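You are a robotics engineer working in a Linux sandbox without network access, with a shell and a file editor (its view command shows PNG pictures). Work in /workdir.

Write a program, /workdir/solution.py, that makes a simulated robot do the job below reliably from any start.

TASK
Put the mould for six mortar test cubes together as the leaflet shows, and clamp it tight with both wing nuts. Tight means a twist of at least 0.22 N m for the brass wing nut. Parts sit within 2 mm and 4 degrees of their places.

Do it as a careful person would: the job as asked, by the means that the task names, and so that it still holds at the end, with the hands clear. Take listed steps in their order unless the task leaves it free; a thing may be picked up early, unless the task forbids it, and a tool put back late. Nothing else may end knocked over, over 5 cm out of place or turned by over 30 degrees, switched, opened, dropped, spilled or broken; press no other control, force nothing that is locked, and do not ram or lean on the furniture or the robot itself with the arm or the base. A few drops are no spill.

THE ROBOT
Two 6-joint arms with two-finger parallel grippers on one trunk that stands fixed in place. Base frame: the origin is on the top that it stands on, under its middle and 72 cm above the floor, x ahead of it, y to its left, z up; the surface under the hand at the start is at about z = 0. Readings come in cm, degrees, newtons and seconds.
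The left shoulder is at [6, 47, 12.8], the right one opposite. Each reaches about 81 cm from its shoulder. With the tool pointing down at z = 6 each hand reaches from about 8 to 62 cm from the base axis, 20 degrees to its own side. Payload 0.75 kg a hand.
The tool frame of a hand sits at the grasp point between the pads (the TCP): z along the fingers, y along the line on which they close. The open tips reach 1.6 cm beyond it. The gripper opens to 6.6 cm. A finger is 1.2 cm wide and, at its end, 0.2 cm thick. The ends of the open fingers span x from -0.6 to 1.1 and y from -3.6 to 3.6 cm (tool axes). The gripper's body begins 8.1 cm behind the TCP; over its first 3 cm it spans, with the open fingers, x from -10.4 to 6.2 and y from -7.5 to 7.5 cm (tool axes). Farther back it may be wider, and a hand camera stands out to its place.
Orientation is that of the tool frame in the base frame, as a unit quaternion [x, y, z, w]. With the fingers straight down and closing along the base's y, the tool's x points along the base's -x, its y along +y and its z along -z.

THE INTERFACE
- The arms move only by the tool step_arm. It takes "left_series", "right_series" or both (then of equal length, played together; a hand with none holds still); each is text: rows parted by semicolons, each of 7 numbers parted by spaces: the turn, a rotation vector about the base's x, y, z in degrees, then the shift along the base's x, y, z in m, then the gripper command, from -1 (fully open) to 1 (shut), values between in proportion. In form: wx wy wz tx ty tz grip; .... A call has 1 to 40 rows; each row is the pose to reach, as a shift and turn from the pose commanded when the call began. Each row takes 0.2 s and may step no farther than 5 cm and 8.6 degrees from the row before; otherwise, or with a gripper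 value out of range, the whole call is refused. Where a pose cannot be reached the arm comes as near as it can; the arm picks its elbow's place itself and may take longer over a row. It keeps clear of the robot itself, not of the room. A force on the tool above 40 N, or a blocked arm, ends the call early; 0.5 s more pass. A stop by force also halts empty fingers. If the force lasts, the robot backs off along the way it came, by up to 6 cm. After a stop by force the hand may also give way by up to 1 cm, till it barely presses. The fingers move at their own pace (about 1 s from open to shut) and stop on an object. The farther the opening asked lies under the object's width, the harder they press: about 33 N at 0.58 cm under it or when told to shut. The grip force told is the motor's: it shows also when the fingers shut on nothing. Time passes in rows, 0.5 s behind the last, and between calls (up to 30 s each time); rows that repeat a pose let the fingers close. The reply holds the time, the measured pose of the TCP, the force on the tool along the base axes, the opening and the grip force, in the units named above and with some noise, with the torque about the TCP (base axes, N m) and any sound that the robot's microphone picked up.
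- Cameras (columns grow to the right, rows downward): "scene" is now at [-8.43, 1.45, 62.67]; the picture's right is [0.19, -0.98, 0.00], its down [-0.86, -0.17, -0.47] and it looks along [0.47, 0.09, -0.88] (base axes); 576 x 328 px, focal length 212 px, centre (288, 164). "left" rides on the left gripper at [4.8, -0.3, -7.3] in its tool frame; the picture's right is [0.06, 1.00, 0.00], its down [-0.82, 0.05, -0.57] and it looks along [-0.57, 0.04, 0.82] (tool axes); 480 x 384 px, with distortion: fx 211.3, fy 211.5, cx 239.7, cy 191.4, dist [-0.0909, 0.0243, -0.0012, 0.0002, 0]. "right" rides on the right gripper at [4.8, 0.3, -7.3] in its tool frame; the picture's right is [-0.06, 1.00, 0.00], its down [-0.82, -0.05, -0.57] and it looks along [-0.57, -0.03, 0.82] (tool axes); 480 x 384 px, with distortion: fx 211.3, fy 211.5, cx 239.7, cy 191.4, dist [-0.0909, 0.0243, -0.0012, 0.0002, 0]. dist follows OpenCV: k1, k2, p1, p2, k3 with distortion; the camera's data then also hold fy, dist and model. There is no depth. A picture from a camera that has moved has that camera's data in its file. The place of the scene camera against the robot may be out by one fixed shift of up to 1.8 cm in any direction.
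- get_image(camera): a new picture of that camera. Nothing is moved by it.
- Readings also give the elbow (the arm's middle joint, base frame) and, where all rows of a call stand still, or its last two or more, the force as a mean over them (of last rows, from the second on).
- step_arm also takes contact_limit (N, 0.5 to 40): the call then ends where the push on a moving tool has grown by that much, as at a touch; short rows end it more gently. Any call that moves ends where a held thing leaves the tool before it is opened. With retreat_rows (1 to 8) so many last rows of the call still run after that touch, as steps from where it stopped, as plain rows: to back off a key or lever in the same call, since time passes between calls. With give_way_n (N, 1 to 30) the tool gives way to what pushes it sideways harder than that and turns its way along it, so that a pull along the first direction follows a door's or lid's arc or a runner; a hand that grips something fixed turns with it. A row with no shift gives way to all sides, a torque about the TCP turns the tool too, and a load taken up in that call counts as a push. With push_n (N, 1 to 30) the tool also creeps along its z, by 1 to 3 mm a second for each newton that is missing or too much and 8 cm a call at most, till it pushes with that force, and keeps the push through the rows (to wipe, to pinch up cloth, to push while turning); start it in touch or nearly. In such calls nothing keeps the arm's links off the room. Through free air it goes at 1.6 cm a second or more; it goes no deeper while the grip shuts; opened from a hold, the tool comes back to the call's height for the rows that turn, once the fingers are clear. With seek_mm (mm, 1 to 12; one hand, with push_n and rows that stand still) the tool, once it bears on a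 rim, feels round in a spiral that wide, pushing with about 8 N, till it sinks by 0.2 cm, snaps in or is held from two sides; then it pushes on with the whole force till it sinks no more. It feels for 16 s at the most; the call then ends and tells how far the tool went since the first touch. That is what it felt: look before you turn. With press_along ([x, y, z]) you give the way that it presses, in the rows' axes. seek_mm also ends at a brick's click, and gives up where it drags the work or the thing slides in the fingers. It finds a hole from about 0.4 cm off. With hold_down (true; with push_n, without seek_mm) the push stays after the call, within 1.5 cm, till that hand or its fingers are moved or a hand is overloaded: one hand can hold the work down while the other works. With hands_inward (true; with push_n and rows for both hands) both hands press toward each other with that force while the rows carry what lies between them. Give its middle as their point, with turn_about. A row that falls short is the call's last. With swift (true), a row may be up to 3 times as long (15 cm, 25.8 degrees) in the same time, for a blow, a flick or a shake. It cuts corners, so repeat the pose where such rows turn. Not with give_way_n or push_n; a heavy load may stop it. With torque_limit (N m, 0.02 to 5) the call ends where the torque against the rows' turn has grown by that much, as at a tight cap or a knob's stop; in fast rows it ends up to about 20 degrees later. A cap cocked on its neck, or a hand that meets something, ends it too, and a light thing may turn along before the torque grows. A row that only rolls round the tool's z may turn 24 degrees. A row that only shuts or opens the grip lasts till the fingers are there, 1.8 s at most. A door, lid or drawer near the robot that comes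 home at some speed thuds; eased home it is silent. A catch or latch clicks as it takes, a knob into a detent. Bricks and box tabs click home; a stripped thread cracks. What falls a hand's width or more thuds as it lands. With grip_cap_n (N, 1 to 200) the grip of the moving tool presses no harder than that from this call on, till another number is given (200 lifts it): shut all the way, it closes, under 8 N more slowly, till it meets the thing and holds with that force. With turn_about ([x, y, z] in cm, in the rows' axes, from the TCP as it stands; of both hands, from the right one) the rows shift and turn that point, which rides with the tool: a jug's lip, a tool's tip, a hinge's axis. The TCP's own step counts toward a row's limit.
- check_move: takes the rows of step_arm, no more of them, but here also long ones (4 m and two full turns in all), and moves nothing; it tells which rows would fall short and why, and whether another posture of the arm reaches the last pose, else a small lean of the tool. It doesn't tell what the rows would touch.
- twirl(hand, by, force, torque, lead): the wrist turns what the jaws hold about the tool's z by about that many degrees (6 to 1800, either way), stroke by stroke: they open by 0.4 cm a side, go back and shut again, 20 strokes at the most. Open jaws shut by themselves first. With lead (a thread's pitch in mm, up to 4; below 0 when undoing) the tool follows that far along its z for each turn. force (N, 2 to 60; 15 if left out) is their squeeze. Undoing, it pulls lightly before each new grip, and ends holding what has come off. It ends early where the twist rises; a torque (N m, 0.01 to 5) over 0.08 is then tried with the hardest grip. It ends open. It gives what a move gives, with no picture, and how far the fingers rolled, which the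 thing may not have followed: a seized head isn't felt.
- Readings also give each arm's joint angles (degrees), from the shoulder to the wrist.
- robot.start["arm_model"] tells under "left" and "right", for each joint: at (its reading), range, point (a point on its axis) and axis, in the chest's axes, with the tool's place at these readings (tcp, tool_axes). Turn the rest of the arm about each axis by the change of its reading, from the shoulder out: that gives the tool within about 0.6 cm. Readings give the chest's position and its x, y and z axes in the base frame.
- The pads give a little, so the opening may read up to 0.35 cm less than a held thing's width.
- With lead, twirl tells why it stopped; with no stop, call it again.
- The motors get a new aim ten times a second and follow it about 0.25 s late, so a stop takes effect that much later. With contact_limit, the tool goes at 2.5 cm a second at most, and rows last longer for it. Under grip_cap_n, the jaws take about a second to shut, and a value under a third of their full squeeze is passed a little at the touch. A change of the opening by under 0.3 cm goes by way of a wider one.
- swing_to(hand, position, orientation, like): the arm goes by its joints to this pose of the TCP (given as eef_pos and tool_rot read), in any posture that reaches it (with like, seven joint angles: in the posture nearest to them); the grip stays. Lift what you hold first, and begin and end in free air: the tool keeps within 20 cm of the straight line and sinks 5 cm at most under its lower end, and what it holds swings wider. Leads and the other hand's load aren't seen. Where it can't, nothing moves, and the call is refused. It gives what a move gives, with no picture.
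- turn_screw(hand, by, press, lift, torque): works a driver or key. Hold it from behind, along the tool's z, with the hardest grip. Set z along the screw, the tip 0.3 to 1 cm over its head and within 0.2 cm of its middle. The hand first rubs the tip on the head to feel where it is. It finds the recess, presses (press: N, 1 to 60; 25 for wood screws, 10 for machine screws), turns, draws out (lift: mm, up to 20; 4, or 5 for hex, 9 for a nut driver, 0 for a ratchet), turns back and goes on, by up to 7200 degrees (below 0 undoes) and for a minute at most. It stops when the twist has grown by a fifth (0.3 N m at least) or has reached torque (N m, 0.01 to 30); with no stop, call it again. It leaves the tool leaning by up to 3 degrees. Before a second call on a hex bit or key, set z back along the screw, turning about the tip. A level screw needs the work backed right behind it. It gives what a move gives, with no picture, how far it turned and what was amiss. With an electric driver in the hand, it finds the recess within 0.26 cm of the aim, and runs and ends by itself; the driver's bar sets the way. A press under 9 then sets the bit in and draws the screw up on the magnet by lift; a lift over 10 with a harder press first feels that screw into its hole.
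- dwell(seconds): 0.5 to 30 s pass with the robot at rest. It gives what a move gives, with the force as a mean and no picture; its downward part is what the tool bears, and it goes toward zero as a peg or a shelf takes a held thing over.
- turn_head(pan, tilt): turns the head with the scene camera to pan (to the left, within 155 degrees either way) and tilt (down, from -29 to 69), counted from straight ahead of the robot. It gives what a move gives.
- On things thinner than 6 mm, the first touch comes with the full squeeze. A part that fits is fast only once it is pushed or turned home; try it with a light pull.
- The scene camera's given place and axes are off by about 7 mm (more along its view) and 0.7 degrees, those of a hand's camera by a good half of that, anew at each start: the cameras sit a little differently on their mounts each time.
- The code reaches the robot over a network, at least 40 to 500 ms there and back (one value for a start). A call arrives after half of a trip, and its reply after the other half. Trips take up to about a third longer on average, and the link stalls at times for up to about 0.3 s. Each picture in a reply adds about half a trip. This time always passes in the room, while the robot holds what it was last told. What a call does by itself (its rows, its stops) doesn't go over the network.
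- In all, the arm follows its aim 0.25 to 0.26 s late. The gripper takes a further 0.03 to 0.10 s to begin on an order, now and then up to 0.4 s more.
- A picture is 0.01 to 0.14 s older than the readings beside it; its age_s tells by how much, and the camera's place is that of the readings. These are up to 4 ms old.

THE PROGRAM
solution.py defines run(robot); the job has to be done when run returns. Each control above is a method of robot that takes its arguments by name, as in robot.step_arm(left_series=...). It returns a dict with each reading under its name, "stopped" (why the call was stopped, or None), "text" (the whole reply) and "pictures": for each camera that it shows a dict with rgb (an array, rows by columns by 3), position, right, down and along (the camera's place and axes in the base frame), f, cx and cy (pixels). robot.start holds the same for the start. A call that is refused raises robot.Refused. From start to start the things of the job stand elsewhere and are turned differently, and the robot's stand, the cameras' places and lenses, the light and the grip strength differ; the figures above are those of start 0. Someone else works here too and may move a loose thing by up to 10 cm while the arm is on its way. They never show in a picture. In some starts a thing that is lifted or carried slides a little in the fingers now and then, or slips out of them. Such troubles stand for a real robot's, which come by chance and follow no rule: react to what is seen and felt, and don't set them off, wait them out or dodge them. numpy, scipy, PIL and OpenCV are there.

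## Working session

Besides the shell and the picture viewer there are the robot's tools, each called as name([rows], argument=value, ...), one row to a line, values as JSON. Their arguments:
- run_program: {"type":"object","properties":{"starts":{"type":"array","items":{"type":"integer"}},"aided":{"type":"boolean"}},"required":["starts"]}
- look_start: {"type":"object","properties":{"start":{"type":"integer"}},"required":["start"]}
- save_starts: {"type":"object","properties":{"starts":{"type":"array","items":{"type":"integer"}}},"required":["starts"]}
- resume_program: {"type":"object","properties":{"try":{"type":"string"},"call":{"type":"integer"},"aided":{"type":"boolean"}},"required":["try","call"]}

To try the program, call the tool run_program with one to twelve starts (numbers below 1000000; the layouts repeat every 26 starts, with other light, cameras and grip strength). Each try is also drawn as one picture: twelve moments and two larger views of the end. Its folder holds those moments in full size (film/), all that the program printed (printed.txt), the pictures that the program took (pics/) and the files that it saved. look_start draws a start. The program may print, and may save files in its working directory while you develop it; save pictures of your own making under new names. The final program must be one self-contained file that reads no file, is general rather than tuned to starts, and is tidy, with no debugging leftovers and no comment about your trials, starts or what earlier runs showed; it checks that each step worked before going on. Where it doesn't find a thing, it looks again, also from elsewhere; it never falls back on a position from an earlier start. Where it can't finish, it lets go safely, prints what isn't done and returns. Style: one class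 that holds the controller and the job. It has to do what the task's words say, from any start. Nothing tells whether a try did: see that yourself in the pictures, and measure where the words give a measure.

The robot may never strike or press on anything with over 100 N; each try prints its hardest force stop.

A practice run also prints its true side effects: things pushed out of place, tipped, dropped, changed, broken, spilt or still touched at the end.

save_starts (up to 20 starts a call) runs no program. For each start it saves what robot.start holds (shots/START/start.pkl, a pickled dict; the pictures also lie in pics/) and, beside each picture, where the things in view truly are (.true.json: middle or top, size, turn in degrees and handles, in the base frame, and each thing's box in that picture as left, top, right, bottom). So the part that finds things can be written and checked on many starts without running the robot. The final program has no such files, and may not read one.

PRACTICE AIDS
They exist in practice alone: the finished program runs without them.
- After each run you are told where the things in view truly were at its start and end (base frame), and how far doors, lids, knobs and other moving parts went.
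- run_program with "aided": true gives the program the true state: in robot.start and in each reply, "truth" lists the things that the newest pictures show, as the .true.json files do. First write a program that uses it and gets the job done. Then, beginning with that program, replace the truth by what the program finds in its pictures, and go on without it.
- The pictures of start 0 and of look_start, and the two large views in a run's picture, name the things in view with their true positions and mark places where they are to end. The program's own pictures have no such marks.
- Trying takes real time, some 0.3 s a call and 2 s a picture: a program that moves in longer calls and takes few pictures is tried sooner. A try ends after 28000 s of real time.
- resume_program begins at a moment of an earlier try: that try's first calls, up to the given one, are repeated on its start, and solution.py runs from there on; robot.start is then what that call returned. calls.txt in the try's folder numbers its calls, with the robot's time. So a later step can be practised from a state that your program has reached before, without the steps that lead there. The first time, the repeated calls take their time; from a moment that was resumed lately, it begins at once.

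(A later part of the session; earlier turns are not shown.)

```bash
cd /workdir; sed -n 420,780p src/p4_job.py
```

```text
    def as_held(self, arm):
        """The arm's hold on its load as it is now."""
        grip = arm.hold.grip
        grip = new_grip(inverse(self.pose(arm.load)) @ self.pose(arm), grip.width, grip.pad)
        return Record(thing=arm.load, arm=arm, grip=grip, cost=0, free=True)

    def put_aside(self, arm):
        """Set the load down at a free spot, or else where it was taken, and break off the present attempt."""
        thing, planned = arm.load, Record(arm=arm, grip=arm.hold.grip, cost=100, free=True)
        route = self.aside(thing, [self.as_held(arm), planned])
        self.set_down(route[1] if route else Record(arm=arm, grip=planned.grip, pose=thing.rested, spot=thing.rested))
        raise InterruptedError(f'the {thing.kind} was put down again')

    def hand_over(self, giver, taking):
        """Hold the load up for the other hand, and let that take it."""
        thing, taker = giver.load, taking.arm
        meeting = self.meeting(self.as_held(giver), taking, 0.1)
        if meeting is None:
            self.put_aside(giver)
        self.park(taker)
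        self.set_fingers(taker, WIDE_OPEN)
        self.travel(giver, self.tool_for(giver, meeting))
        self.check_load(giver)
        tool = self.pose(thing) @ taking.grip.pose
        self.move(taker, frame(tool[:3, :3], self.pose(taker)[:3, 3] + 12 * Z), tool @ level(z=-16), tool @ level(z=-7))
        self.doubt(taker.wobble, 3 * WOBBLE)
        self.look(taker, thing)
        taken = self.met(thing) and self.grasp(taking, -3.5 * tool[:3, 2])
        leaving = giver if taken else taker
        leaving.load = None
        self.set_fingers(leaving, giver.hold.grip.opening if taken else taking.grip.opening)
        self.move(leaving, self.pose(leaving) @ level(z=-4), pace=0.8)
        self.move(leaving, self.pose(leaving) @ level(z=-12))
        self.park(leaving)
        if not taken:
            self.put_aside(giver)
        self.check_load(taker)

    def make_room(self, thing):
        """For a thing that no hand can take: use or clear away the part nearest to it, or else look at it anew."""
        cloud = cKDTree(cloud_of([(thing.shape, self.pose(thing))]))
        near = [(cloud.query(cloud_of([(other.shape, self.pose(other))]))[0].min(), other)
                for other in self.things if other.waits and other is not thing]
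        distance, other = min(near, key=lambda each: each[0], default=(np.inf, None))
        self.note('make room', distance, other and other.kind)
        if distance < 5 and other.kind == thing.kind:
            other.rank = thing.rank - 1
            raise InterruptedError(f'another {thing.kind} is in the way')
        if distance < 5:
            how, pose = HANDLING[other.kind], self.pose(other)
            grips = self.grips_off_the_ground(other, pose, how.usual + how.other)
            if route := self.aside(other, self.holds(other, [pose], grips, 0.1)):
                self.take(route[0])
                self.set_down(route[1])
                raise InterruptedError(f'the {other.kind} was in the way')
        self.lose(thing)

    def fetch(self, thing, seats):
        """Get a thing into a hand that can bring it to one of the seats; tells the hold that it will have there."""
        for _ in range(4):
            start, end = self.route(thing, seats) or self.make_room(thing)
            self.note('plan', thing.kind, start.arm.name, tilt_of(start.pose @ start.grip.pose), start.grip.width, start.grip.cost,
                      end.arm.name, tilt_of(end.pose @ end.grip.pose), end.grip.width, end.grip.cost, end.seating, end.pose[:3, 3])
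            self.take(start)
            if end.arm is not start.arm:
                self.hand_over(start.arm, end)
            if end.seating:
                return end
            self.set_down(end)
        raise RuntimeError(f'the {thing.kind} cannot be taken so that it reaches its place')

    # ------------------------------------------------------------------------ seating things

    def over(self, arm, seat, height):
        """Where the tool must be for its load to be at a height over a seat on the plate."""
        return self.tool_for(arm, self.pose(self.plate) @ level(z=height) @ seat)

    def offset(self, thing, seat):
        """Shift and turn of a thing from its seat, in the seat's axes."""
        return gap(inverse(self.pose(self.plate) @ seat) @ self.pose(thing), SAME)

    def height_over(self, thing, seat):
        """How far the highest corner of a thing's foot is above its seat."""
        foot = box(thing.shape.low, thing.shape.high * (1, 1, 0))
        return apply(inverse(self.pose(self.plate) @ seat) @ self.pose(thing), foot)[:, 2].max()

    def watch(self, hold, seat):
        """Post the free arm at its own end of the mould, with its camera on a seat."""
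        arm = self.other(hold.arm)
        yaw = -arm.side * 78 * DEG
        place = np.array([seat[0, 3], seat[1, 3] + 6 * arm.side * ('wall' in hold.thing.kind), 13])
        working = [part for rise in (0, 5) for part in hand_bodies(level(z=rise) @ seat @ hold.grip.pose, WIDE_OPEN)]
        for distance in (20, 26, 32):
            pose = hand_at(place - distance * turn(yaw * Z) @ X, yaw, 25 * DEG)
            if room(hand_bodies(pose, WIDE_OPEN), working) > 1.4:
                break
        self.travel(arm, self.pose(self.plate) @ pose)
        self.set_fingers(arm, WIDE_OPEN)
        self.look(arm)

    def bring(self, hold, seat):
        """Carry the load over its seat and have the other hand's camera look on."""
        arm = hold.arm
        for _ in range(3):
            self.travel(arm, self.within_reach(arm, self.over(arm, seat, HANDLING[arm.load.kind].over)))
            self.check_grip(arm)
            self.watch(hold, seat)
            if self.met(self.plate):
                return
            self.find_plate()
        raise RuntimeError('the base is not where it seems to be')

    def approach(self, arm, seat, height):
        """Bring the load down to a height over its seat in short steps, so that no joint turns round at the end."""
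        self.move(arm, self.over(arm, seat, height + 1.3), pace=1.5)
        self.check_grip(arm)
        self.look(self.other(arm))
        for rest in (0.7, 0.35, 0.1, 0, 0):
            self.move(arm, self.over(arm, seat, height + rest), pace=0.3)
            if rest < 0.2 and self.miss(arm, self.over(arm, seat, height))[0] < 0.1:
                break
        self.note('offset', self.offset(arm.load, seat) / np.repeat([1, DEG], 3))

    def lower(self, arm, seat, height):
        """Press the load down towards a height over its seat, and look where it has got to."""
        self.move(arm, self.over(arm, seat, height), pace=0.25, pressing=True)
        self.doubt(self.plate.span, ON_TABLE / 60)
        self.check_load(arm)
        self.note('lowered', height, self.offset(arm.load, seat) / np.repeat([1, DEG], 3))

    def places_round(self, arm, seat):
        """The seat, then places round it; a blocked hand slides away from its shoulder, so all lie a little short."""
        inward = unit((apply(inverse(self.pose(self.plate)), arm.shoulder) - seat[:3, 3]) * (1, 1, 0))
        for along, across in zip((0.6, 0.6, 1.6, 0.6, 0.6, -0.5, 1.8, 1.8, 0, 2.5), (0, 0, 0, 1, -1, 0, 1, -1, 0, 0)):
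            yield level(*(along * inward + across * np.cross(Z, inward)) / 10) @ seat

    def enter(self, arm, seat):
        """Get the load started in its seat."""
        thing, how = arm.load, HANDLING[arm.load.kind]
        for place in 2 * list(self.places_round(arm, seat)):
            self.approach(arm, place, how.enter + 0.3)
            self.lower(arm, place, how.enter - 0.9)
            if self.height_over(thing, seat) < how.enter - 0.3:
                return
            self.note('BLOCKED')
        self.put_aside(arm)

    def push_home(self, arm, seat):
        """Take the load as deep into its seat as the fingers may go, and let go of it."""
        how, others = HANDLING[arm.load.kind], self.standing()
        free = (height for height in np.arange(how.release, how.enter - 1.0, 0.1)
                if room(hand_bodies(self.over(arm, seat, height), arm.hold.grip.opening), others) > 0.2)
        self.lower(arm, seat, next(free, how.enter - 1.0))
        self.let_go(arm, self.plate, seat, SEATED)

    def see_home(self, hold, seat):
        """Look whether a thing is down in its seat; where it sticks, push it on with the fingertips."""
        arm, thing, how = hold.arm, hold.thing, HANDLING[hold.thing.kind]
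        for _ in range(4):
            poses = [level(z=height) @ seat for height in np.arange(0, how.enter, 0.35)]
            self.expect([self.snap(self.other(arm)), self.snap(arm)], thing, poses, SEATED * (1, 1, 5, 1, 1, 1))
            self.note('seated?', thing.kind, self.offset(thing, seat) / np.repeat([1, DEG], 3))
            if self.offset(thing, seat)[2] < 0.1 + how.enter / 30:
                return
            down = self.pose(self.plate) @ level(z=thing.shape.high[2] - how.height + 0.5) @ seat @ hold.grip.pose
            self.settle(arm, level(z=how.enter) @ down, 0.2, 0.5)
            self.set_fingers(arm, how.tamp)
            self.move(arm, level(z=-0.5) @ down, pace=0.4, pressing=True)
            self.move(arm, level(z=3) @ down, pace=1.0)
            self.set_fingers(arm, hold.grip.opening)
        raise RuntimeError(f'the {thing.kind} does not go down into its seat')

    # ------------------------------------------------------------------------ the wing nuts

    def unhand_nut(self, hold, seat, held, height):
        """Open the fingers round a nut that is at about this height on its stud, and look how it stands."""
        arm = hold.arm
        yaw = heading(inverse(self.pose(self.plate)) @ self.pose(arm) @ held)
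        arm.load = None
        self.set_fingers(arm, HANDLING['nut'].usual[0].opening)
        picture = self.snap(arm)
        self.expect([picture], hold.thing, [level(*seat[:2, 3], NUT_FOOT + height, yaw + slip * DEG)
                                            for slip in range(0, 180, 15)], ON_STUD)
        self.note('nut', self.offset(hold.thing, seat) / np.repeat([1, DEG], 3))
        return picture

    def askew(self, yoke, seat, picture):
        """Whether the picture that was fitted last shows a yoke turned on its stud."""
        if self.seen.support[yoke.number] < 0.72:
            self.choose([picture], yoke, self.plate, [seat @ level(yaw=yaw * DEG) for yaw in (0, 3, -3, 6, -6, 9, -9)],
                        SEATED * (1, 1, 1, 1, 1, 4))
        self.note('yoke', self.seen.support[yoke.number], wrap(2 * self.offset(yoke, seat)[5]) / 2 / DEG)
        return abs(wrap(2 * heading(inverse(self.pose(self.plate)) @ self.pose(yoke))) / 2) > 2.2 * DEG

    def square_up(self, yoke, seat):
        """Shut the fingers across a yoke where it ought to lie, which turns it back, and break off the attempt."""
        places = [self.pose(self.plate) @ seat @ level(x, 0, 0.55) for x in (5, -5)]
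        holds = self.holds(yoke, places, HANDLING['yoke'].usual, 0)
        for hold, in islice(self.free_routes([hold] for hold in holds), 1):
            arm, tool = hold.arm, inverse(self.pose(self.plate)) @ hold.pose @ hold.grip.pose
            self.travel(arm, self.pose(self.plate) @ level(z=3) @ tool)
            self.set_fingers(arm, 5)
            self.look(arm)
            for opening in (0, 5):
                self.settle(arm, self.pose(self.plate) @ tool, 0.08, 0.15)
                self.set_fingers(arm, opening)
            self.put(yoke, self.plate, seat, SEATED)
        raise InterruptedError('the yoke lay askew')

    def grip_nut(self, arm, nut, grip):
        """Turn the open hand back to the start of a stroke and shut it on the nut; tells the nut's pose in it."""
        start = self.rolled(arm) + heading(self.pose(arm) @ DOWN) - heading(self.pose(nut) @ grip @ DOWN)
        self.roll(arm, STROKE_END - np.pi + wrap(2 * (start - STROKE_END)) / 2 - self.rolled(arm), 20 * DEG)
        self.look(arm)
        goals = [self.pose(nut) @ half @ grip for half in both_ways(0, 0, 0)]
        self.settle(arm, max(goals, key=lambda goal: goal[:3, 0] @ self.pose(arm)[:3, 0]), 0.15, 0.3)
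        held = inverse(self.pose(arm)) @ self.pose(nut)
        self.set_fingers(arm, 0)
        return held

    def tighten(self, hold, seat):
        """Hold the hub, so that the fingers' edges bear on the wings, and turn till the twist is enough."""
        arm, twists = hold.arm, [0.0, 0.0]
        held = self.grip_nut(arm, hold.thing, level(yaw=np.pi / 2) @ HANDLING['nut'].usual[0].pose @ level(x=-PAD[0]))
        while len(twists) < 28 and min(twists[-2:]) < TIGHT_NM:
            if self.roll(arm, (4 if twists[-1] < TIGHT_NM else 0.5) * DEG, 4 * DEG):
                break
            twists.append(-np.dot(self.reply[arm.name + '_wrist_torque'], self.pose(arm)[:3, 2]))
        self.note('twists', twists, arm.opening)
        self.take_aim(arm)
        self.unhand_nut(hold, seat, level(yaw=-38 * DEG) @ held, 0)
        return min(twists[-2:]) >= TIGHT_NM

    def screw_down(self, hold, seat):
        """Run a nut down its stud by the tips of its wings, half a turn at a time, and tighten it on a square yoke."""
        arm, nut, yoke_seat = hold.arm, hold.thing, level(*seat[:2, 3], YOKE_FOOT)
        yoke = min(self.all_of('yoke'), key=lambda yoke: np.linalg.norm(self.offset(yoke, yoke_seat)[:3]))
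        self.unhand_nut(hold, seat, inverse(self.pose(arm)) @ self.pose(nut), self.offset(nut, seat)[2])
        for _ in range(24):
            held, height = self.grip_nut(arm, nut, HANDLING['nut'].usual[0].pose), self.offset(nut, seat)[2]
            stopped = self.roll(arm, STROKE_END - self.rolled(arm), 8 * DEG, torque_limit=0.15)
            picture = self.unhand_nut(hold, seat, held, height - 0.05)
            slipped = abs(np.sin(heading(inverse(self.pose(arm) @ held) @ self.pose(nut)))) > 0.35
            snug = (stopped or slipped) and self.offset(nut, seat)[2] < 0.17
            self.note('stroke', bool(stopped), bool(slipped))
            if self.askew(yoke, yoke_seat, picture):
                if snug:
                    self.set_fingers(arm, 0)
                    self.roll(arm, -60 * DEG, 8 * DEG)
                    self.unhand_nut(hold, seat, held, height)
                self.square_up(yoke, yoke_seat)
            if snug and self.tighten(hold, seat):
                self.move(arm, self.within_reach(arm, level(z=4) @ self.pose(arm)), pace=1.0)
                return
        raise RuntimeError('the wing nut does not get tight')

    # ------------------------------------------------------------------------ the steps

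    def return_to(self, thing, seats):
        """If a thing is already started in one of the seats, put an open hand over it and tell its hold there."""
        how = HANDLING[thing.kind]
        for seat in seats:
            offset = self.offset(thing, seat)
            turned = np.linalg.norm(offset[3:5] if thing.kind == 'nut' else offset[3:])
            slack = 2 if thing.kind == 'nut' and offset[2] < 0.6 else 1
            if np.hypot(*offset[:2]) < 0.4 * slack and offset[2] < how.enter and turned < 6 * DEG * slack:
                holds = self.holds(thing, [self.pose(self.plate) @ seat], how.usual, -0.05, seating=True)
                for hold, in self.free_routes([hold] for hold in holds):
                    self.travel(hold.arm, level(z=how.enter + 1.5) @ hold.pose @ hold.grip.pose)
                    self.set_fingers(hold.arm, hold.grip.opening)
                    self.watch(hold, seat)
                    return hold
        return None

    def mount(self, thing, seats):
        """Put a thing into one of the seats, and tell which."""
        hold = self.return_to(thing, seats) or self.fetch(thing, seats)
        seat = min(seats, key=lambda each: np.abs(self.pose(self.plate) @ each - hold.pose).sum())
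        if hold.arm.load:
            self.bring(hold, seat)
            self.enter(hold.arm, seat)
        if thing.kind == 'nut':
            self.screw_down(hold, seat)
        else:
            if hold.arm.load:
                self.push_home(hold.arm, seat)
            self.see_home(hold, seat)
        thing.waits = False
        return seat

    def fill(self, kind, seats):
        """Put a part of a kind into each seat; an attempt begins anew where a part goes astray."""
        for _ in range(len(seats) + 14):
            with suppress(InterruptedError):
                self.find_lost(seats)
                thing = min((thing for thing in self.all_of(kind) if thing.waits), key=lambda thing: thing.rank)
                used = self.mount(thing, seats)
                seats = [seat for seat in seats if np.abs(seat - used)[:3, 3].max() > 1]
            if not seats:
                return
        raise RuntimeError(f'no {kind} gets into its place, after many attempts')

    def prepare(self):
        for arm in self.arms.values():
            self.take_aim(arm)
        self.survey()
        self.calibrate(self.right)
        self.park(self.right)
        self.calibrate(self.left)
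        self.checkpoint('ready')

    def fit_walls(self):
        self.fill('middle wall', both_ways(0, 0, PLATE_TOP))
        self.fill('outer wall', [level(-WALL_X, 0, PLATE_TOP), level(WALL_X, 0, PLATE_TOP, np.pi)])
        self.checkpoint('walls')

    def fit_partitions(self):
        """The rack's near row fills the mould's far row, and the other way round, so that each is within reach."""
        for thing in self.all_of('partition'):
            thing.rank = self.pose(thing)[:2, 3] @ (4, 1)
        for x in (WALL_X / 2, -WALL_X / 2):
            self.fill('partition', [seat for y in GROOVES for seat in both_ways(x, y, PLATE_TOP)])
        self.checkpoint('partitions')

    def fit_yokes(self):
        self.fill('yoke', both_ways(0, -STUD_Y, YOKE_FOOT) + both_ways(0, STUD_Y, YOKE_FOOT))
        self.checkpoint('yokes')

    def fit_nuts(self):
        self.fill('nut', both_ways(0, -STUD_Y, NUT_FOOT) + both_ways(0, STUD_Y, NUT_FOOT))

    def withdraw(self):
        """Put down whatever is still held, open the hands and take them clear of the mould."""
        for arm in self.arms.values():
            with suppress(Exception):
                if arm.load:
                    self.put_aside(arm)
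            with suppress(Exception):
                if not arm.load:
                    self.set_fingers(arm, WIDE_OPEN)
                    self.park(arm)

    def run(self):
        steps = [('finding the parts', self.prepare), ('the walls', self.fit_walls),
                 ('the partitions', self.fit_partitions), ('the yokes', self.fit_yokes),
                 ('the wing nuts', self.fit_nuts)]
        try:
            while steps:
                steps[0][1]()
                steps.pop(0)
            print('The mould is put together and both wing nuts are tight.')
        except Exception as trouble:
            self.note('EXC', __import__('traceback').format_exc())
            print(f'Stopped, as {trouble}. Not done: {", ".join(name for name, _ in steps)}.')
        self.withdraw()


def run(robot):
    MouldJob(robot).run()
```

```bash
cd /workdir; cat src/p2_core.py
```

```text
# ---------------------------------------------------------------------------- the job

WOBBLE = np.repeat([0.08, 0.2 * DEG], 3)
ON_TABLE = np.array([1.2, 1.2, 0.01, 0.001, 0.001, 5 * DEG])
IN_RACK = np.array([0.05, 0.05, 0.02, 0.8 * DEG, 0.2 * DEG, 0.8 * DEG])
KNOCKED = np.array([0.05, 0.08, 0, 6 * DEG, 0, 1 * DEG])
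IN_HAND = np.array([0.1, 0.06, 0.1, 1.5 * DEG, 2 * DEG, 1.2 * DEG])
SEATED = np.array([0.04, 0.04, 0.02, 0.3 * DEG, 0.3 * DEG, 0.3 * DEG])
SLID = np.array([0.2, 0.06, 0.2, 1.5 * DEG, 6 * DEG, 1.2 * DEG])
ON_STUD = np.array([0.02, 0.02, 0.1, 0.3 * DEG, 0.3 * DEG, 6 * DEG])
NUT_FOOT, STROKE_END, TIGHT_NM = 7.0, 100 * DEG, 0.6
STOCK = {'plate': 1, 'rack': 1, 'middle wall': 1, 'outer wall': 2, 'yoke': 2, 'nut': 2}
PAD, WIDE_OPEN, STEEPEST = np.array([0.3, 0, 1.1]), 6.6, 56


def new_grip(pose, width, pad=PAD, cost=0.0):
    """A way to hold a thing: the tool's pose in the thing's frame."""
    return Record(pose=pose, width=width, opening=min(WIDE_OPEN, width + 1.6), pad=pad, cost=cost)


def handling(body, pinches, height, leans, pad=PAD, **rest):
    """How a kind of part is held: by a block of it, from above across the first of the pinches, or in any way.

    Over its seat the tool leans by steepest degrees at most; the part is brought to the height over, begins to
    engage at enter and is let go at release; fingers opened to tamp push it on.  Its outline hardly changes in the
    turns rolls, and not at all upside down if it flips.  It comes upright when set down with one of the tilts.
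    """
    middle, half = body.mean(0), np.ptp(body, axis=0) / 2
    usual = [new_grip(hand_at(height * Z, (half_turn - 90 * pinches[0][0]) * DEG, lean * DEG) @ level(*-pad),
                      2 * half @ pinches[0], pad) for lean in leans for half_turn in (0, 180)]
    long, other = half > 5, []
    for axis, sign, angle in product(pinches, (1, -1), range(0, 360, 15 if long.any() else 5)):
        ahead = turn(axis * angle * DEG) @ np.roll(axis, 1)
        place = middle - np.clip(4 * ahead, -1, 1) * (half - 1.15).clip(0) * ~long
        for offset in (0, 0.7, -0.7, 1.4, -1.4) if long.any() else (0,):
            pose = frame(np.c_[np.cross(sign * axis, ahead), sign * axis, ahead], place + offset * long)
            other.append(new_grip(pose @ level(*-PAD), 2 * half @ axis, cost=10 + 10 * abs(offset)))
    return Record(**{'usual': usual, 'other': other, 'height': height, 'flips': False, 'tilts': (0,), **rest})


WALL = handling(block(0.6, 9.5, 5), (X, Z), 3.1, range(-30, 31, 5), steepest=36, over=8.5, enter=1.6, release=-0.2,
                tamp=0.0, rolls=(Y, 2), flips=True)
HANDLING = {
    'middle wall': WALL,
    'outer wall': WALL,
    'partition': handling(block(2.75, 0.3, 5), (X, Y, Z), 3.5, range(0, 46, 3), steepest=47, over=7.8, enter=5.0,
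                          release=2.0, tamp=3.0, rolls=(Y, 4), flips=True),
    'yoke': handling(block(7.6, 1.2, 1.8, 0.8), (Y, Z), 1.05, range(0, 31, 5), steepest=36, over=3.6, enter=2.1,
                     release=0.2, tamp=1.4, rolls=(X, 4)),
    'nut': handling(block(2, 0.55, 2.04, 1.24), (X,), 1.7, range(0, 31, 5), 0.45 * Z, steepest=2, over=3.0, enter=1.3,
                    rolls=(X, 12), tilts=(0, 25, -25))}
HANDLING['nut'].other += [new_grip(hand_at(0.75 * Z, (half_turn + yaw) * DEG, lean * DEG) @ level(*-PAD), 1.6,
                                   cost=20 + abs(yaw) / 3)
                          for half_turn, yaw, lean in product((0, 180), range(-30, 31, 15), range(-30, 31, 15))]


class MouldJob:
    """The controller of both arms, what it believes about the room, and the steps of the job."""

    def __init__(self, robot):
        self.robot = robot
        self.random = np.random.default_rng(0)
        self.state, self.covariance = np.zeros(0), np.zeros((0, 0))
        self.scene_error = self.more_state(np.repeat([0.8, 0.6 * DEG], 3))
        self.arms = {name: self.new_arm(name, side) for name, side in (('left', 1), ('right', -1))}
        self.left, self.right = self.arms.values()
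        self.things = []
        self.table_chroma = {}
        self.read(robot.start)

    # ------------------------------------------------------------------------ belief

    def more_state(self, spread):
        span = slice(len(self.state), len(self.state) + len(spread))
        self.state, self.covariance = np.pad(self.state, (0, len(spread))), np.pad(self.covariance, (0, len(spread)))
        self.covariance[span, span] = np.diag(np.square(spread))
        return span

    def new_arm(self, name, side):
        start = self.robot.start
        model, chest = start['arm_model'][name], np.array(start['chest position']) * Z
        tool = frame(Rotation.from_quat(start[name + '_tool_rot']).as_matrix(), start[name + '_eef_pos'])
        return Record(name=name, side=side, home=np.radians(model['at'])[JOINTS],
                      limits=np.radians(model['range'])[JOINTS], points=np.array(model['point'])[JOINTS] + chest,
                      axes=unit(np.array(model['axis'])[JOINTS]), shoulder=model['point'][1] + chest,
                      home_tool=frame(Rotation.from_matrix(np.transpose(model['tool_axes'])).as_matrix(),
                                      model['tcp'] + chest),
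                      mount=inverse(tool) @ camera_frame(start['pictures'][name]),
                      offsets=self.more_state(np.array([1.8, 1.2, 1.2, 3.5, 2.2, 1.8]) * DEG),
                      mount_error=self.more_state([0.3, 0.3, 0.5] + [0.4 * DEG] * 3), wobble=self.more_state(WOBBLE),
                      band=DEAD_BAND, sag=SAG, aim=None, grip=-1.0, seen_from=tool, load=None, hold=None)

    def read(self, reply):
        """Take in a reply; the joint angles are sharpened with the tool's pose, which is read more finely."""
        self.reply = reply
        for name, arm in self.arms.items():
            joints = np.radians(reply[name + '_joint angles'])[JOINTS]
            told = frame(Rotation.from_quat(reply[name + '_tool_rot']).as_matrix(), reply[name + '_eef_pos'])
            pose, twists = forward(arm, joints)
            weights = np.repeat([0.012, 0.05 * DEG], 3) ** -2.0
            arm.joints = joints + condition(np.zeros(6), np.eye(6) * (0.035 * DEG) ** 2, tool_jacobian(pose, twists),
                                            gap(told, pose), weights)[0]
            arm.opening = reply[name + '_opening']

    def linked(self, pose, jacobian, span):
        """Follow a frame by the small step that a span of the state holds."""
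        pose, jacobian = pose @ nudge(self.state[span]), jacobian.copy()
        jacobian[:, span] += adjoint(pose)
        return pose, jacobian

    def locate(self, item):
        """The true pose of a tool or a thing, and its twist for each entry of the state."""
        jacobian = np.zeros((6, len(self.state)))
        if item is None:
            return SAME, jacobian
        if hasattr(item, 'joints'):
            pose, jacobian[:, item.offsets] = forward(item, item.joints + self.state[item.offsets])
            return self.linked(pose, jacobian, item.wobble)
        pose, jacobian = self.locate(item.parent)
        pose, jacobian = self.linked(pose @ item.pivot, jacobian, item.span)
        return pose @ item.rest, jacobian

    def pose(self, item):
        return self.locate(item)[0]

    def locate_camera(self, picture):
        if picture.arm is None:
            return self.linked(picture.told, np.zeros((6, len(self.state))), picture.error)
        pose, jacobian = self.locate(picture.arm)
        return self.linked(pose @ picture.arm.mount, jacobian, picture.arm.mount_error)

    def new_thing(self, kind, parent, pose, spread):
        thing = Record(number=len(self.things), kind=kind, shape=SHAPES[kind], span=self.more_state(np.zeros(6)),
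                       rested=None, rank=0, waits=kind in HANDLING)
        self.things.append(thing)
        self.put(thing, parent, pose, spread)
        return thing

    def put(self, thing, parent, pose, spread, pivot=None):
        """Believe afresh that a thing has this pose on its parent, unsure by spread about the pivot."""
        pivot = level(*pose[:3, 3]) if pivot is None else pivot
        thing.parent, thing.pivot, thing.rest, thing.lost = parent, pivot, inverse(pivot) @ pose, False
        self.state[thing.span] = self.covariance[thing.span] = self.covariance[:, thing.span] = 0
        self.doubt(thing.span, spread)

    def lose(self, thing):
        """Break off the present attempt, since a thing is not where it is believed to be."""
        self.put(thing, None, self.pose(thing), ON_TABLE)
        thing.lost = True
        for arm in self.arms.values():
            arm.load = None if arm.load is thing else arm.load
        raise InterruptedError(f'the {thing.kind} is not where it should be')

    def doubt(self, span, spread, axes=np.eye(3)):
        root = np.kron(np.eye(2), axes) * spread
        self.covariance[span, span] += root @ root.T

    def all_of(self, kind):
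        return [thing for thing in self.things if thing.kind == kind]

    # ------------------------------------------------------------------------ seeing

    def snap(self, arm=None):
        """A new picture from an arm's camera, or from the scene camera."""
        name = arm.name if arm else 'scene'
        data = self.robot.get_image(camera=name)['pictures'][name]
        lens = Record(fx=data['f'], fy=data.get('fy', data['f']), cx=data['cx'], cy=data['cy'],
                      distortion=np.array(data.get('dist', np.zeros(5)), float))
        picture = Record(arm=arm, lens=lens, told=camera_frame(data), error=self.scene_error, subject=None,
                         image=cv2.GaussianBlur(data['rgb'].astype(np.float32), (0, 0), 0.6))
        if arm:
            arm.joints = backward(arm, picture.told @ inverse(arm.mount), arm.joints)
        for each in self.arms.values():
            self.age_wobble(each)
        height, width = picture.image.shape[:2]
        pixels = np.mgrid[4:width:8, 4:height:8].reshape(2, -1).T
        colours = picture.image[pixels[:, 1], pixels[:, 0]]
        red, blue = chroma(colours).T
        wood = self.on_bench(ground(lens, picture.told, pixels, 0)) & (colours.max(1) > 70)
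        wood &= (-0.5 < blue) & (blue < -0.06) & (-0.06 < red) & (red < 0.32)
        if wood.sum() > 40:
            self.table_chroma[name] = np.median(chroma(colours[wood]), 0)
        picture.table = self.table_chroma.get(name, np.array([0.1, -0.18]))
        picture.hands = [part for each in self.arms.values() if each is not arm for part in self.hand(each)]
        return picture

    def age_wobble(self, arm):
        """The part of a hand's error that the joint offsets leave over fades as the hand moves on."""
        tool = forward(arm, arm.joints)[0]
        kept = np.exp(-np.linalg.norm(gap(tool, arm.seen_from) * np.repeat([1, 15], 3)) / 20 - 0.005)
        arm.seen_from = tool
        self.state[arm.wobble] *= kept
        self.covariance[arm.wobble] *= kept
        self.covariance[:, arm.wobble] *= kept
        self.doubt(arm.wobble, WOBBLE * np.sqrt(1 - kept ** 2))

    @staticmethod
    def on_bench(points):
        return (points[..., 0] > -3) & (points[..., 0] < 60) & (np.abs(points[..., 1]) < 62)

    def hand(self, arm):
        tool, jacobian = self.locate(arm)
        return [(body, pose, jacobian) for body, pose in hand_bodies(tool, arm.opening)]

    def marks(self, picture, with_fingers=False):
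        """Points on the edges that the picture should show, and how each moves with the state."""
        camera, camera_jacobian = self.locate_camera(picture)
        things = [thing for thing in self.things if not thing.lost]
        bodies = [(thing.shape, *self.locate(thing)) for thing in things]
        fingers = self.hand(picture.arm)[:2] if picture.arm else []
        blockers = bodies + fingers + picture.hands
        subjects = [(thing.number, body) for thing, body in zip(things, bodies)
                    if picture.subject in (None, thing.number, self.family(thing.number))]
        size, columns = np.array(picture.image.shape[1::-1]), []
        for owner, (body, pose, jacobian) in subjects + [(-1, finger) for finger in fingers if with_fingers]:
            view = inverse(camera) @ pose
            eye = inverse(view)[:3, 3]
            points = body.point + body.radius[:, None] * unit(np.cross(body.along, eye - body.point))
            rays, seen = unit(eye - points), apply(view, points)
            facing = np.c_[(body.face * rays).sum(1), (body.other_face * rays).sum(1)]
            pixels = project(picture.lens, seen)
            tangents = (project(picture.lens, apply(view, points + 0.01 * body.along)) - pixels) * 100
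            wanted = np.arange(len(points)) * 0.618 % 1 < np.linalg.norm(tangents, axis=1) * body.spacing / 4
            wanted &= (body.radius != 0) | (facing.max(1, initial=0) > 0.05) | (owner < 0)
            i = np.flatnonzero(wanted & (seen[:, 2] > 2) & ((pixels > 4) & (pixels < size - 5)).all(1))
            outline = (body.radius[i] != 0) | (facing[i].min(1, initial=0) < 0)
            outward = np.where((outline & (body.kind[i] != HOLE))[:, None], body.face[i], 0) + body.other_face[i]
            outward = np.where(body.radius[i, None] != 0, points[i] - body.point[i], outward)
            outward = body.face[i] if owner < 0 else outward
            slopes = np.stack([project(picture.lens, apply(view, points[i] + 0.001 * axis)) - pixels[i]
                               for axis in np.eye(3)], -1) * 1000
            normals = unit(tangents[i, ::-1] * (1, -1))
            gradients = np.einsum('np,npi->ni', normals, slopes)
            signs = np.sign((gradients * outward).sum(1, keepdims=True) + 1e-12)
            gradients, points = signs * gradients @ pose[:3, :3].T, apply(pose, points[i])
            columns.append((np.full(len(i), owner), body.number[i] + 1000 * len(columns), body.kind[i],
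                            np.full(len(i), body.colour), outline, points, seen[i, 2], pixels[i], normals * signs,
                            np.c_[gradients, np.cross(points, gradients)] @ (jacobian - camera_jacobian)))
        names = 'owner', 'edge', 'kind', 'colour', 'outline', 'point', 'depth', 'pixel', 'normal', 'rows'
        marks = Record(**{name: np.concatenate(column) for name, column in zip(names, zip(*columns))})
        keep = np.ones(len(marks.owner), bool)
        for body, pose, _ in blockers:
            i, local = np.flatnonzero(keep & (marks.owner >= 0)), inverse(pose)
            keep[i] = ~hidden(body, apply(local, camera[:3, 3]), apply(local, marks.point[i]))
        i = np.flatnonzero(keep)
        a, b = i[cKDTree(marks.pixel[i]).query_pairs(5, output_type='ndarray')].T
        apart = np.abs(((marks.pixel[a] - marks.pixel[b]) * marks.normal[a]).sum(1))
        clash = (marks.edge[a] != marks.edge[b]) & (np.abs((marks.normal[a] * marks.normal[b]).sum(1)) > 0.95)
        clash &= (apart > 0.25) & (apart < 2.8)
        crowded = np.isin(np.arange(len(keep)), np.r_[a[clash], b[clash]])
        keep &= ~crowded | marks.outline
        _, which, counts = np.unique(marks.edge * keep, return_inverse=True, return_counts=True)
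        noise = np.where(crowded, 1.0, 0.25) + (0.015 * picture.lens.fx / marks.depth) ** 2
        marks.weight = 1 / noise / np.maximum(1, counts[which] / 4)
        marks.say = np.where(marks.outline, 1, 0.4) / np.maximum(1, counts[which] / 4)
        marks.blur = (0.035 * picture.lens.fx / marks.depth)[:, None]
        return Record(**{name: column[keep] for name, column in vars(marks).items()})

    def family(self, owner):
        """The number of the thing that carries this one, or its own."""
        parent = self.things[owner].parent if owner >= 0 else None
        return getattr(parent, 'number', owner)

    def lock_on(self, picture, marks, reach):
        """Move the state to where the marks meet edges, one rigid group after the other."""
        offsets, scores = edge_peaks(picture, marks, reach)
        offsets = offsets + (marks.rows @ self.state)[:, None]
        families = np.array([self.family(owner) for owner in range(len(self.things))] + [-1])[marks.owner]
        groups = sorted((families == f for f in set(families)), key=lambda group: -group.sum())
        groups += [(marks.owner == owner) for owner in set(marks.owner) if self.family(owner) != owner]
        mean, covariance = self.state, self.covariance
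        for group in groups:
            i = np.flatnonzero(group)
            i = i[::1 + len(i) // 400]
            if len(i) < 8:
                continue
            rows, guess = marks.rows[i], mean
            root = np.linalg.cholesky(covariance + 1e-11 * np.eye(len(mean)))
            spread = rows @ root
            if (spread ** 2).sum(1).mean() > 0.8:
                columns = np.arange(scores.shape[1]) + np.rint(2 * rows @ (mean - self.state))[:, None].astype(int)
                shifted = np.take_along_axis(scores[i], columns.clip(0, scores.shape[1] - 1), 1)
                shifted[(columns < 0) | (columns >= scores.shape[1])] = 0
                guess = mean + root @ best_guess(spread, shifted, reach, self.random)
            for width in (2.0, 1.4, 1.0):
                values, trust = nearest_edges(offsets[i], scores[i], rows @ guess, width)
                guess, narrower = condition(mean, covariance, rows, values, trust * marks.weight[i] / width ** 2 / 2)
            if trust.mean() > 0.42:
                mean, covariance = guess, narrower
        self.state = mean

    def match(self, picture, start, with_fingers):
        """The belief that a picture leads to from a first guess, and how well each thing's edges are then met."""
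        mean, covariance, self.state = self.state, self.covariance, start
        result = Record(state=mean, covariance=covariance, merit=-np.inf, spread=0,
                        shown=np.zeros(len(self.things) + 1), support=np.zeros(len(self.things) + 1))
        marks = self.marks(picture, with_fingers)
        if len(marks.owner) >= 8:
            result.spread = np.percentile(np.sqrt(((marks.rows @ covariance) * marks.rows).sum(1)), 98)
        if result.spread > 0.9:
            self.lock_on(picture, marks, int(np.clip(3.5 * result.spread + 3, 6, 45)))
        for widths in ((2.0, 1.5, 1.2), (1.2, 1.0, 0.8), (0.8, 0.7)):
            marks = self.marks(picture, with_fingers)
            if len(marks.owner) < 8:
                break
            offsets, scores = edge_peaks(picture, marks, 4)
            offsets = offsets + (marks.rows @ self.state)[:, None]
            slots, count = marks.owner % len(result.shown), len(result.shown)
            result.shown, say = np.bincount(slots, minlength=count), np.bincount(slots, marks.say, count).clip(1)
            for width in widths:
                values, trust = nearest_edges(offsets, scores, marks.rows @ self.state, width)
                near = nearest_edges(offsets, scores, marks.rows @ self.state, np.hypot(width, marks.blur))[1]
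                result.support = np.bincount(slots, near * marks.say, count) / say
                accepted = ((result.support > 0.4) & (result.shown >= 8))[slots]
                self.state, result.covariance = condition(mean, covariance, marks.rows, values,
                                                          trust * marks.weight * accepted)
            result.state, result.merit = self.state, ((trust - 0.45) * marks.say).sum()
        self.state = mean
        return result

    def fit(self, picture, thing=None, with_fingers=False):
        """Update the belief from a picture; with a thing, from several first guesses and only if that is met."""
        self.seen = self.match(picture, self.state, with_fingers)
        for tries in range(12 if thing and self.seen.spread > 1.5 else 0):
            if self.seen.support[thing.number] > 0.76 or tries > 2 and thing is not self.plate and self.met(thing):
                break
            start = self.random.multivariate_normal(self.state, self.covariance, check_valid='ignore')
            self.seen = max(self.seen, self.match(picture, start, with_fingers), key=lambda result: result.merit)
        if thing is None or self.met(thing):
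            self.state, self.covariance = self.seen.state, self.seen.covariance

    def look(self, arm, thing=None, with_fingers=False):
        picture = self.snap(arm)
        self.fit(picture, thing, with_fingers)
        return picture

    def keep(self, picture, thing):
        """Make a hand camera's picture usable for one thing after the hand has moved on."""
        picture.told, picture.error = self.locate_camera(picture)[0], self.more_state(WOBBLE)
        picture.hands, picture.arm, picture.subject = picture.hands + self.hand(picture.arm)[:2], None, thing.number
        return picture

    def choose(self, pictures, thing, parent, poses, spread, pivot=None, needed=0):
        """Believe that the thing has that one of the poses which fits the pictures best, if as well as needed."""
        state, covariance = self.state, self.covariance
        outcomes = [(-np.inf, state, covariance, thing.pivot, thing.rest, self.seen)]
        for pose in poses:
            self.state, self.covariance, seen = state.copy(), covariance.copy(), []
            self.put(thing, parent, pose, spread, pose @ level(*thing.shape.middle) if pivot is None else pivot)
            for picture in pictures:
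                self.fit(picture)
                seen.append(self.seen)
            shown = sum(each.shown for each in seen)
            support = sum(each.support * each.shown for each in seen) / shown.clip(1)
            merit = (shown * (support - 0.45))[self.kin(thing)].sum()
            if thing.kind == 'partition' and parent is None:
                support = support * self.can_rest(thing)
                merit = (support[thing.number] - 0.45) * np.sqrt(shown[thing.number])
            outcomes.append((merit, self.state, self.covariance, thing.pivot, thing.rest,
                             Record(shown=shown, support=support)))
        best = max(outcomes, key=lambda outcome: outcome[0])
        self.note('choose', thing.kind, np.array([outcome[0] for outcome in outcomes[1:]]).round().astype(int), best[-1].support[thing.number], float(needed))
        best = best if best[-1].support[thing.number] >= needed else outcomes[0]
        _, self.state, self.covariance, thing.pivot, thing.rest, self.seen = best

    def can_rest(self, thing):
        """Whether a thing can be where it is believed to be: on something, in nothing, and not in a twin's place."""
        body, pose, others = thing.shape, self.pose(thing), self.standing(but=thing)
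        core = apply(pose, body.cloud - (body.cloud - body.middle).clip(-0.3, 0.3))
        twins = [apply(place, body.middle) for other, place in others if other is body]
        return (min(core[:, 2].min(), clearance(core, [each for each in others if each[0] is not body])) > -0.12
                and min(core[:, 2].min() - 0.3, room([(body, pose)], others)) < 0.5
                and all(np.linalg.norm(twin - apply(pose, body.middle)) > 0.6 for twin in twins))

    def kin(self, thing):
        """The numbers of a thing and of those that it carries."""
        return [each.number for each in self.things if each is thing or each.parent is thing]

    def met(self, thing):
        """Whether the last picture showed the thing, with what it carries, where it is believed to be."""
        kin = self.kin(thing)
        enough = [0.49 if self.things[number].shape.colour in ('shiny', 'grey') else 0.68 for number in kin]
        return self.seen.shown[kin].sum() >= 12 and self.seen.shown[kin] @ (self.seen.support[kin] - enough) > 0

    def view_for(self, picture, kind, tops_only):
        """A picture's camera, and a mask of what has the colour of a kind of thing and is not yet explained."""
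        camera, colour = self.locate_camera(picture)[0], SHAPES[kind].colour
        mask = likeness('bright' if colour == 'shiny' else colour, picture.image, picture.table).astype(np.float32)
        solid = (mask > 0.5).astype(np.uint8)
        if kind == 'rack':
            brush = np.ones((round(3.3 * picture.lens.fx / max(camera[2, 3], 10)) | 1,) * 2, np.uint8)
            solid[cv2.dilate(cv2.morphologyEx(solid, cv2.MORPH_OPEN, brush), brush) > 0] = 0
        if kind == 'nut':
            _, blobs, sizes, centres = cv2.connectedComponentsWithStats(solid)
            depths = apply(inverse(camera), ground(picture.lens, camera, np.nan_to_num(centres), 1))[:, 2]
            solid[(sizes[:, cv2.CC_STAT_AREA] * (depths / picture.lens.fx) ** 2 > 16)[blobs]] = 0
        for thing in self.all_of(kind):
            points = apply(self.pose(thing), thing.shape.cloud)
            points = apply(inverse(camera), points[points[:, 2] > points[:, 2].max() - 0.2] if tops_only else points)
            points = points[points[:, 2] > 0.5 * np.linalg.norm(points, axis=1)]
            if len(points) and not thing.lost:
                outline = cv2.convexHull(project(picture.lens, points).round().astype(np.int32))
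                for image in (mask, solid):
                    cv2.polylines(cv2.fillConvexPoly(image, outline, 0), [outline], True, 0, 2)
        return Record(lens=picture.lens, camera=camera, pixels=np.argwhere(solid)[:, ::-1],
                      mask=cv2.GaussianBlur(np.pad(mask[1:-1, 1:-1], 1), (0, 0), 0.7))

    def seeds(self, views, height, near):
        """Points that the masks cover: at a height for one view, at any height for several."""
        seeds = [np.zeros((0, 3))]
        for view in views:
            heights = height if len(views) == 1 else self.random.uniform(0.2, 7.5, 30000)
            if len(view.pixels):
                seeds.append(ground(view.lens, view.camera, self.random.choice(view.pixels, 30000), heights))
        seeds = self.random.permutation(np.vstack(seeds))
        seeds = seeds[self.on_bench(seeds) & (near is None or np.hypot(*(seeds[:, :2] - near[:2]).T) < 18)][:30000]
        if len(views) > 1 and len(seeds):
            cover = sum(sample(view.mask, project(view.lens, apply(inverse(view.camera), seeds))[None])[0]
                        for view in views)
            seeds = seeds[np.argsort(-cover.round(), kind='stable')]
        return seeds[:5000]

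    def search(self, pictures, kind, near=None, tumbled=False):
        """Likely poses of a kind of thing, best first, each with its score; one picture finds it only on the table.

        A standing partition is known by its top alone, since its sides mirror the table.
        """
        body, tops_only = SHAPES[kind], kind == 'partition' and not tumbled
        views = [self.view_for(picture, kind, tops_only) for picture in pictures]
        blocks = [block(2.75, 0.3, 5, 4.85)] if tops_only else body.blocks
        middles, aloft = np.mean(blocks, 1), len(views) > 1
        seeds = self.seeds(views, body.half.min() if tumbled else middles[:, 2].mean(), near)
        if not len(seeds):
            return []
        rests = CUBE_TURNS[np.abs(CUBE_TURNS[:, 2]) @ body.half < 3] if tumbled else np.eye(3)[None]
        rotations = Rotation.from_rotvec(self.random.uniform(-np.pi, np.pi, (len(seeds), 1)) * Z).as_matrix()
        rotations = rotations @ self.random.choice(rests, len(seeds))
        centres = seeds + (rotations @ (body.middle - self.random.choice(middles, len(seeds)))[..., None])[..., 0]
        levers = np.sqrt((body.half ** 2).sum() - body.half ** 2)
        steps = (1.5, 1.0, 0.6, 0.4, 0.25, 0.15)
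        for step in (*np.repeat(steps, 1 + aloft), 0):
            lowest = (rotations[:, 2] @ (body.corners - body.middle).T).min(1)
            centres[:, 2] = np.maximum(centres[:, 2] * aloft, -lowest)
            origins = centres - rotations @ body.middle
            scores = np.mean([contrast(view, blocks, rotations, origins) for view in views], 0)
            extents = (rotations * body.half @ np.swapaxes(rotations, 1, 2)).reshape(-1, 9)
            best = distinct(scores * self.on_bench(centres), np.c_[centres, extents * aloft],
                            np.median(body.half) / 2 if aloft else 2.2)
            found = [(scores[i], frame(rotations[i], origins[i])) for i in best]
            jitter = self.random.normal(size=(100 * len(best), 6)) * step
            jitter[:len(best)] = 0
            centres, rotations = np.tile(centres[best], (100, 1)) + jitter[:, :3], np.tile(rotations[best], (100, 1, 1))
            yaws, turns = jitter[:, 5:] * rotations[:, 2] * 1.5 / body.half.max(), jitter[:, 3:] / levers
            rotations = rotations @ Rotation.from_rotvec(turns if aloft and tumbled else yaws).as_matrix()
        return found
```

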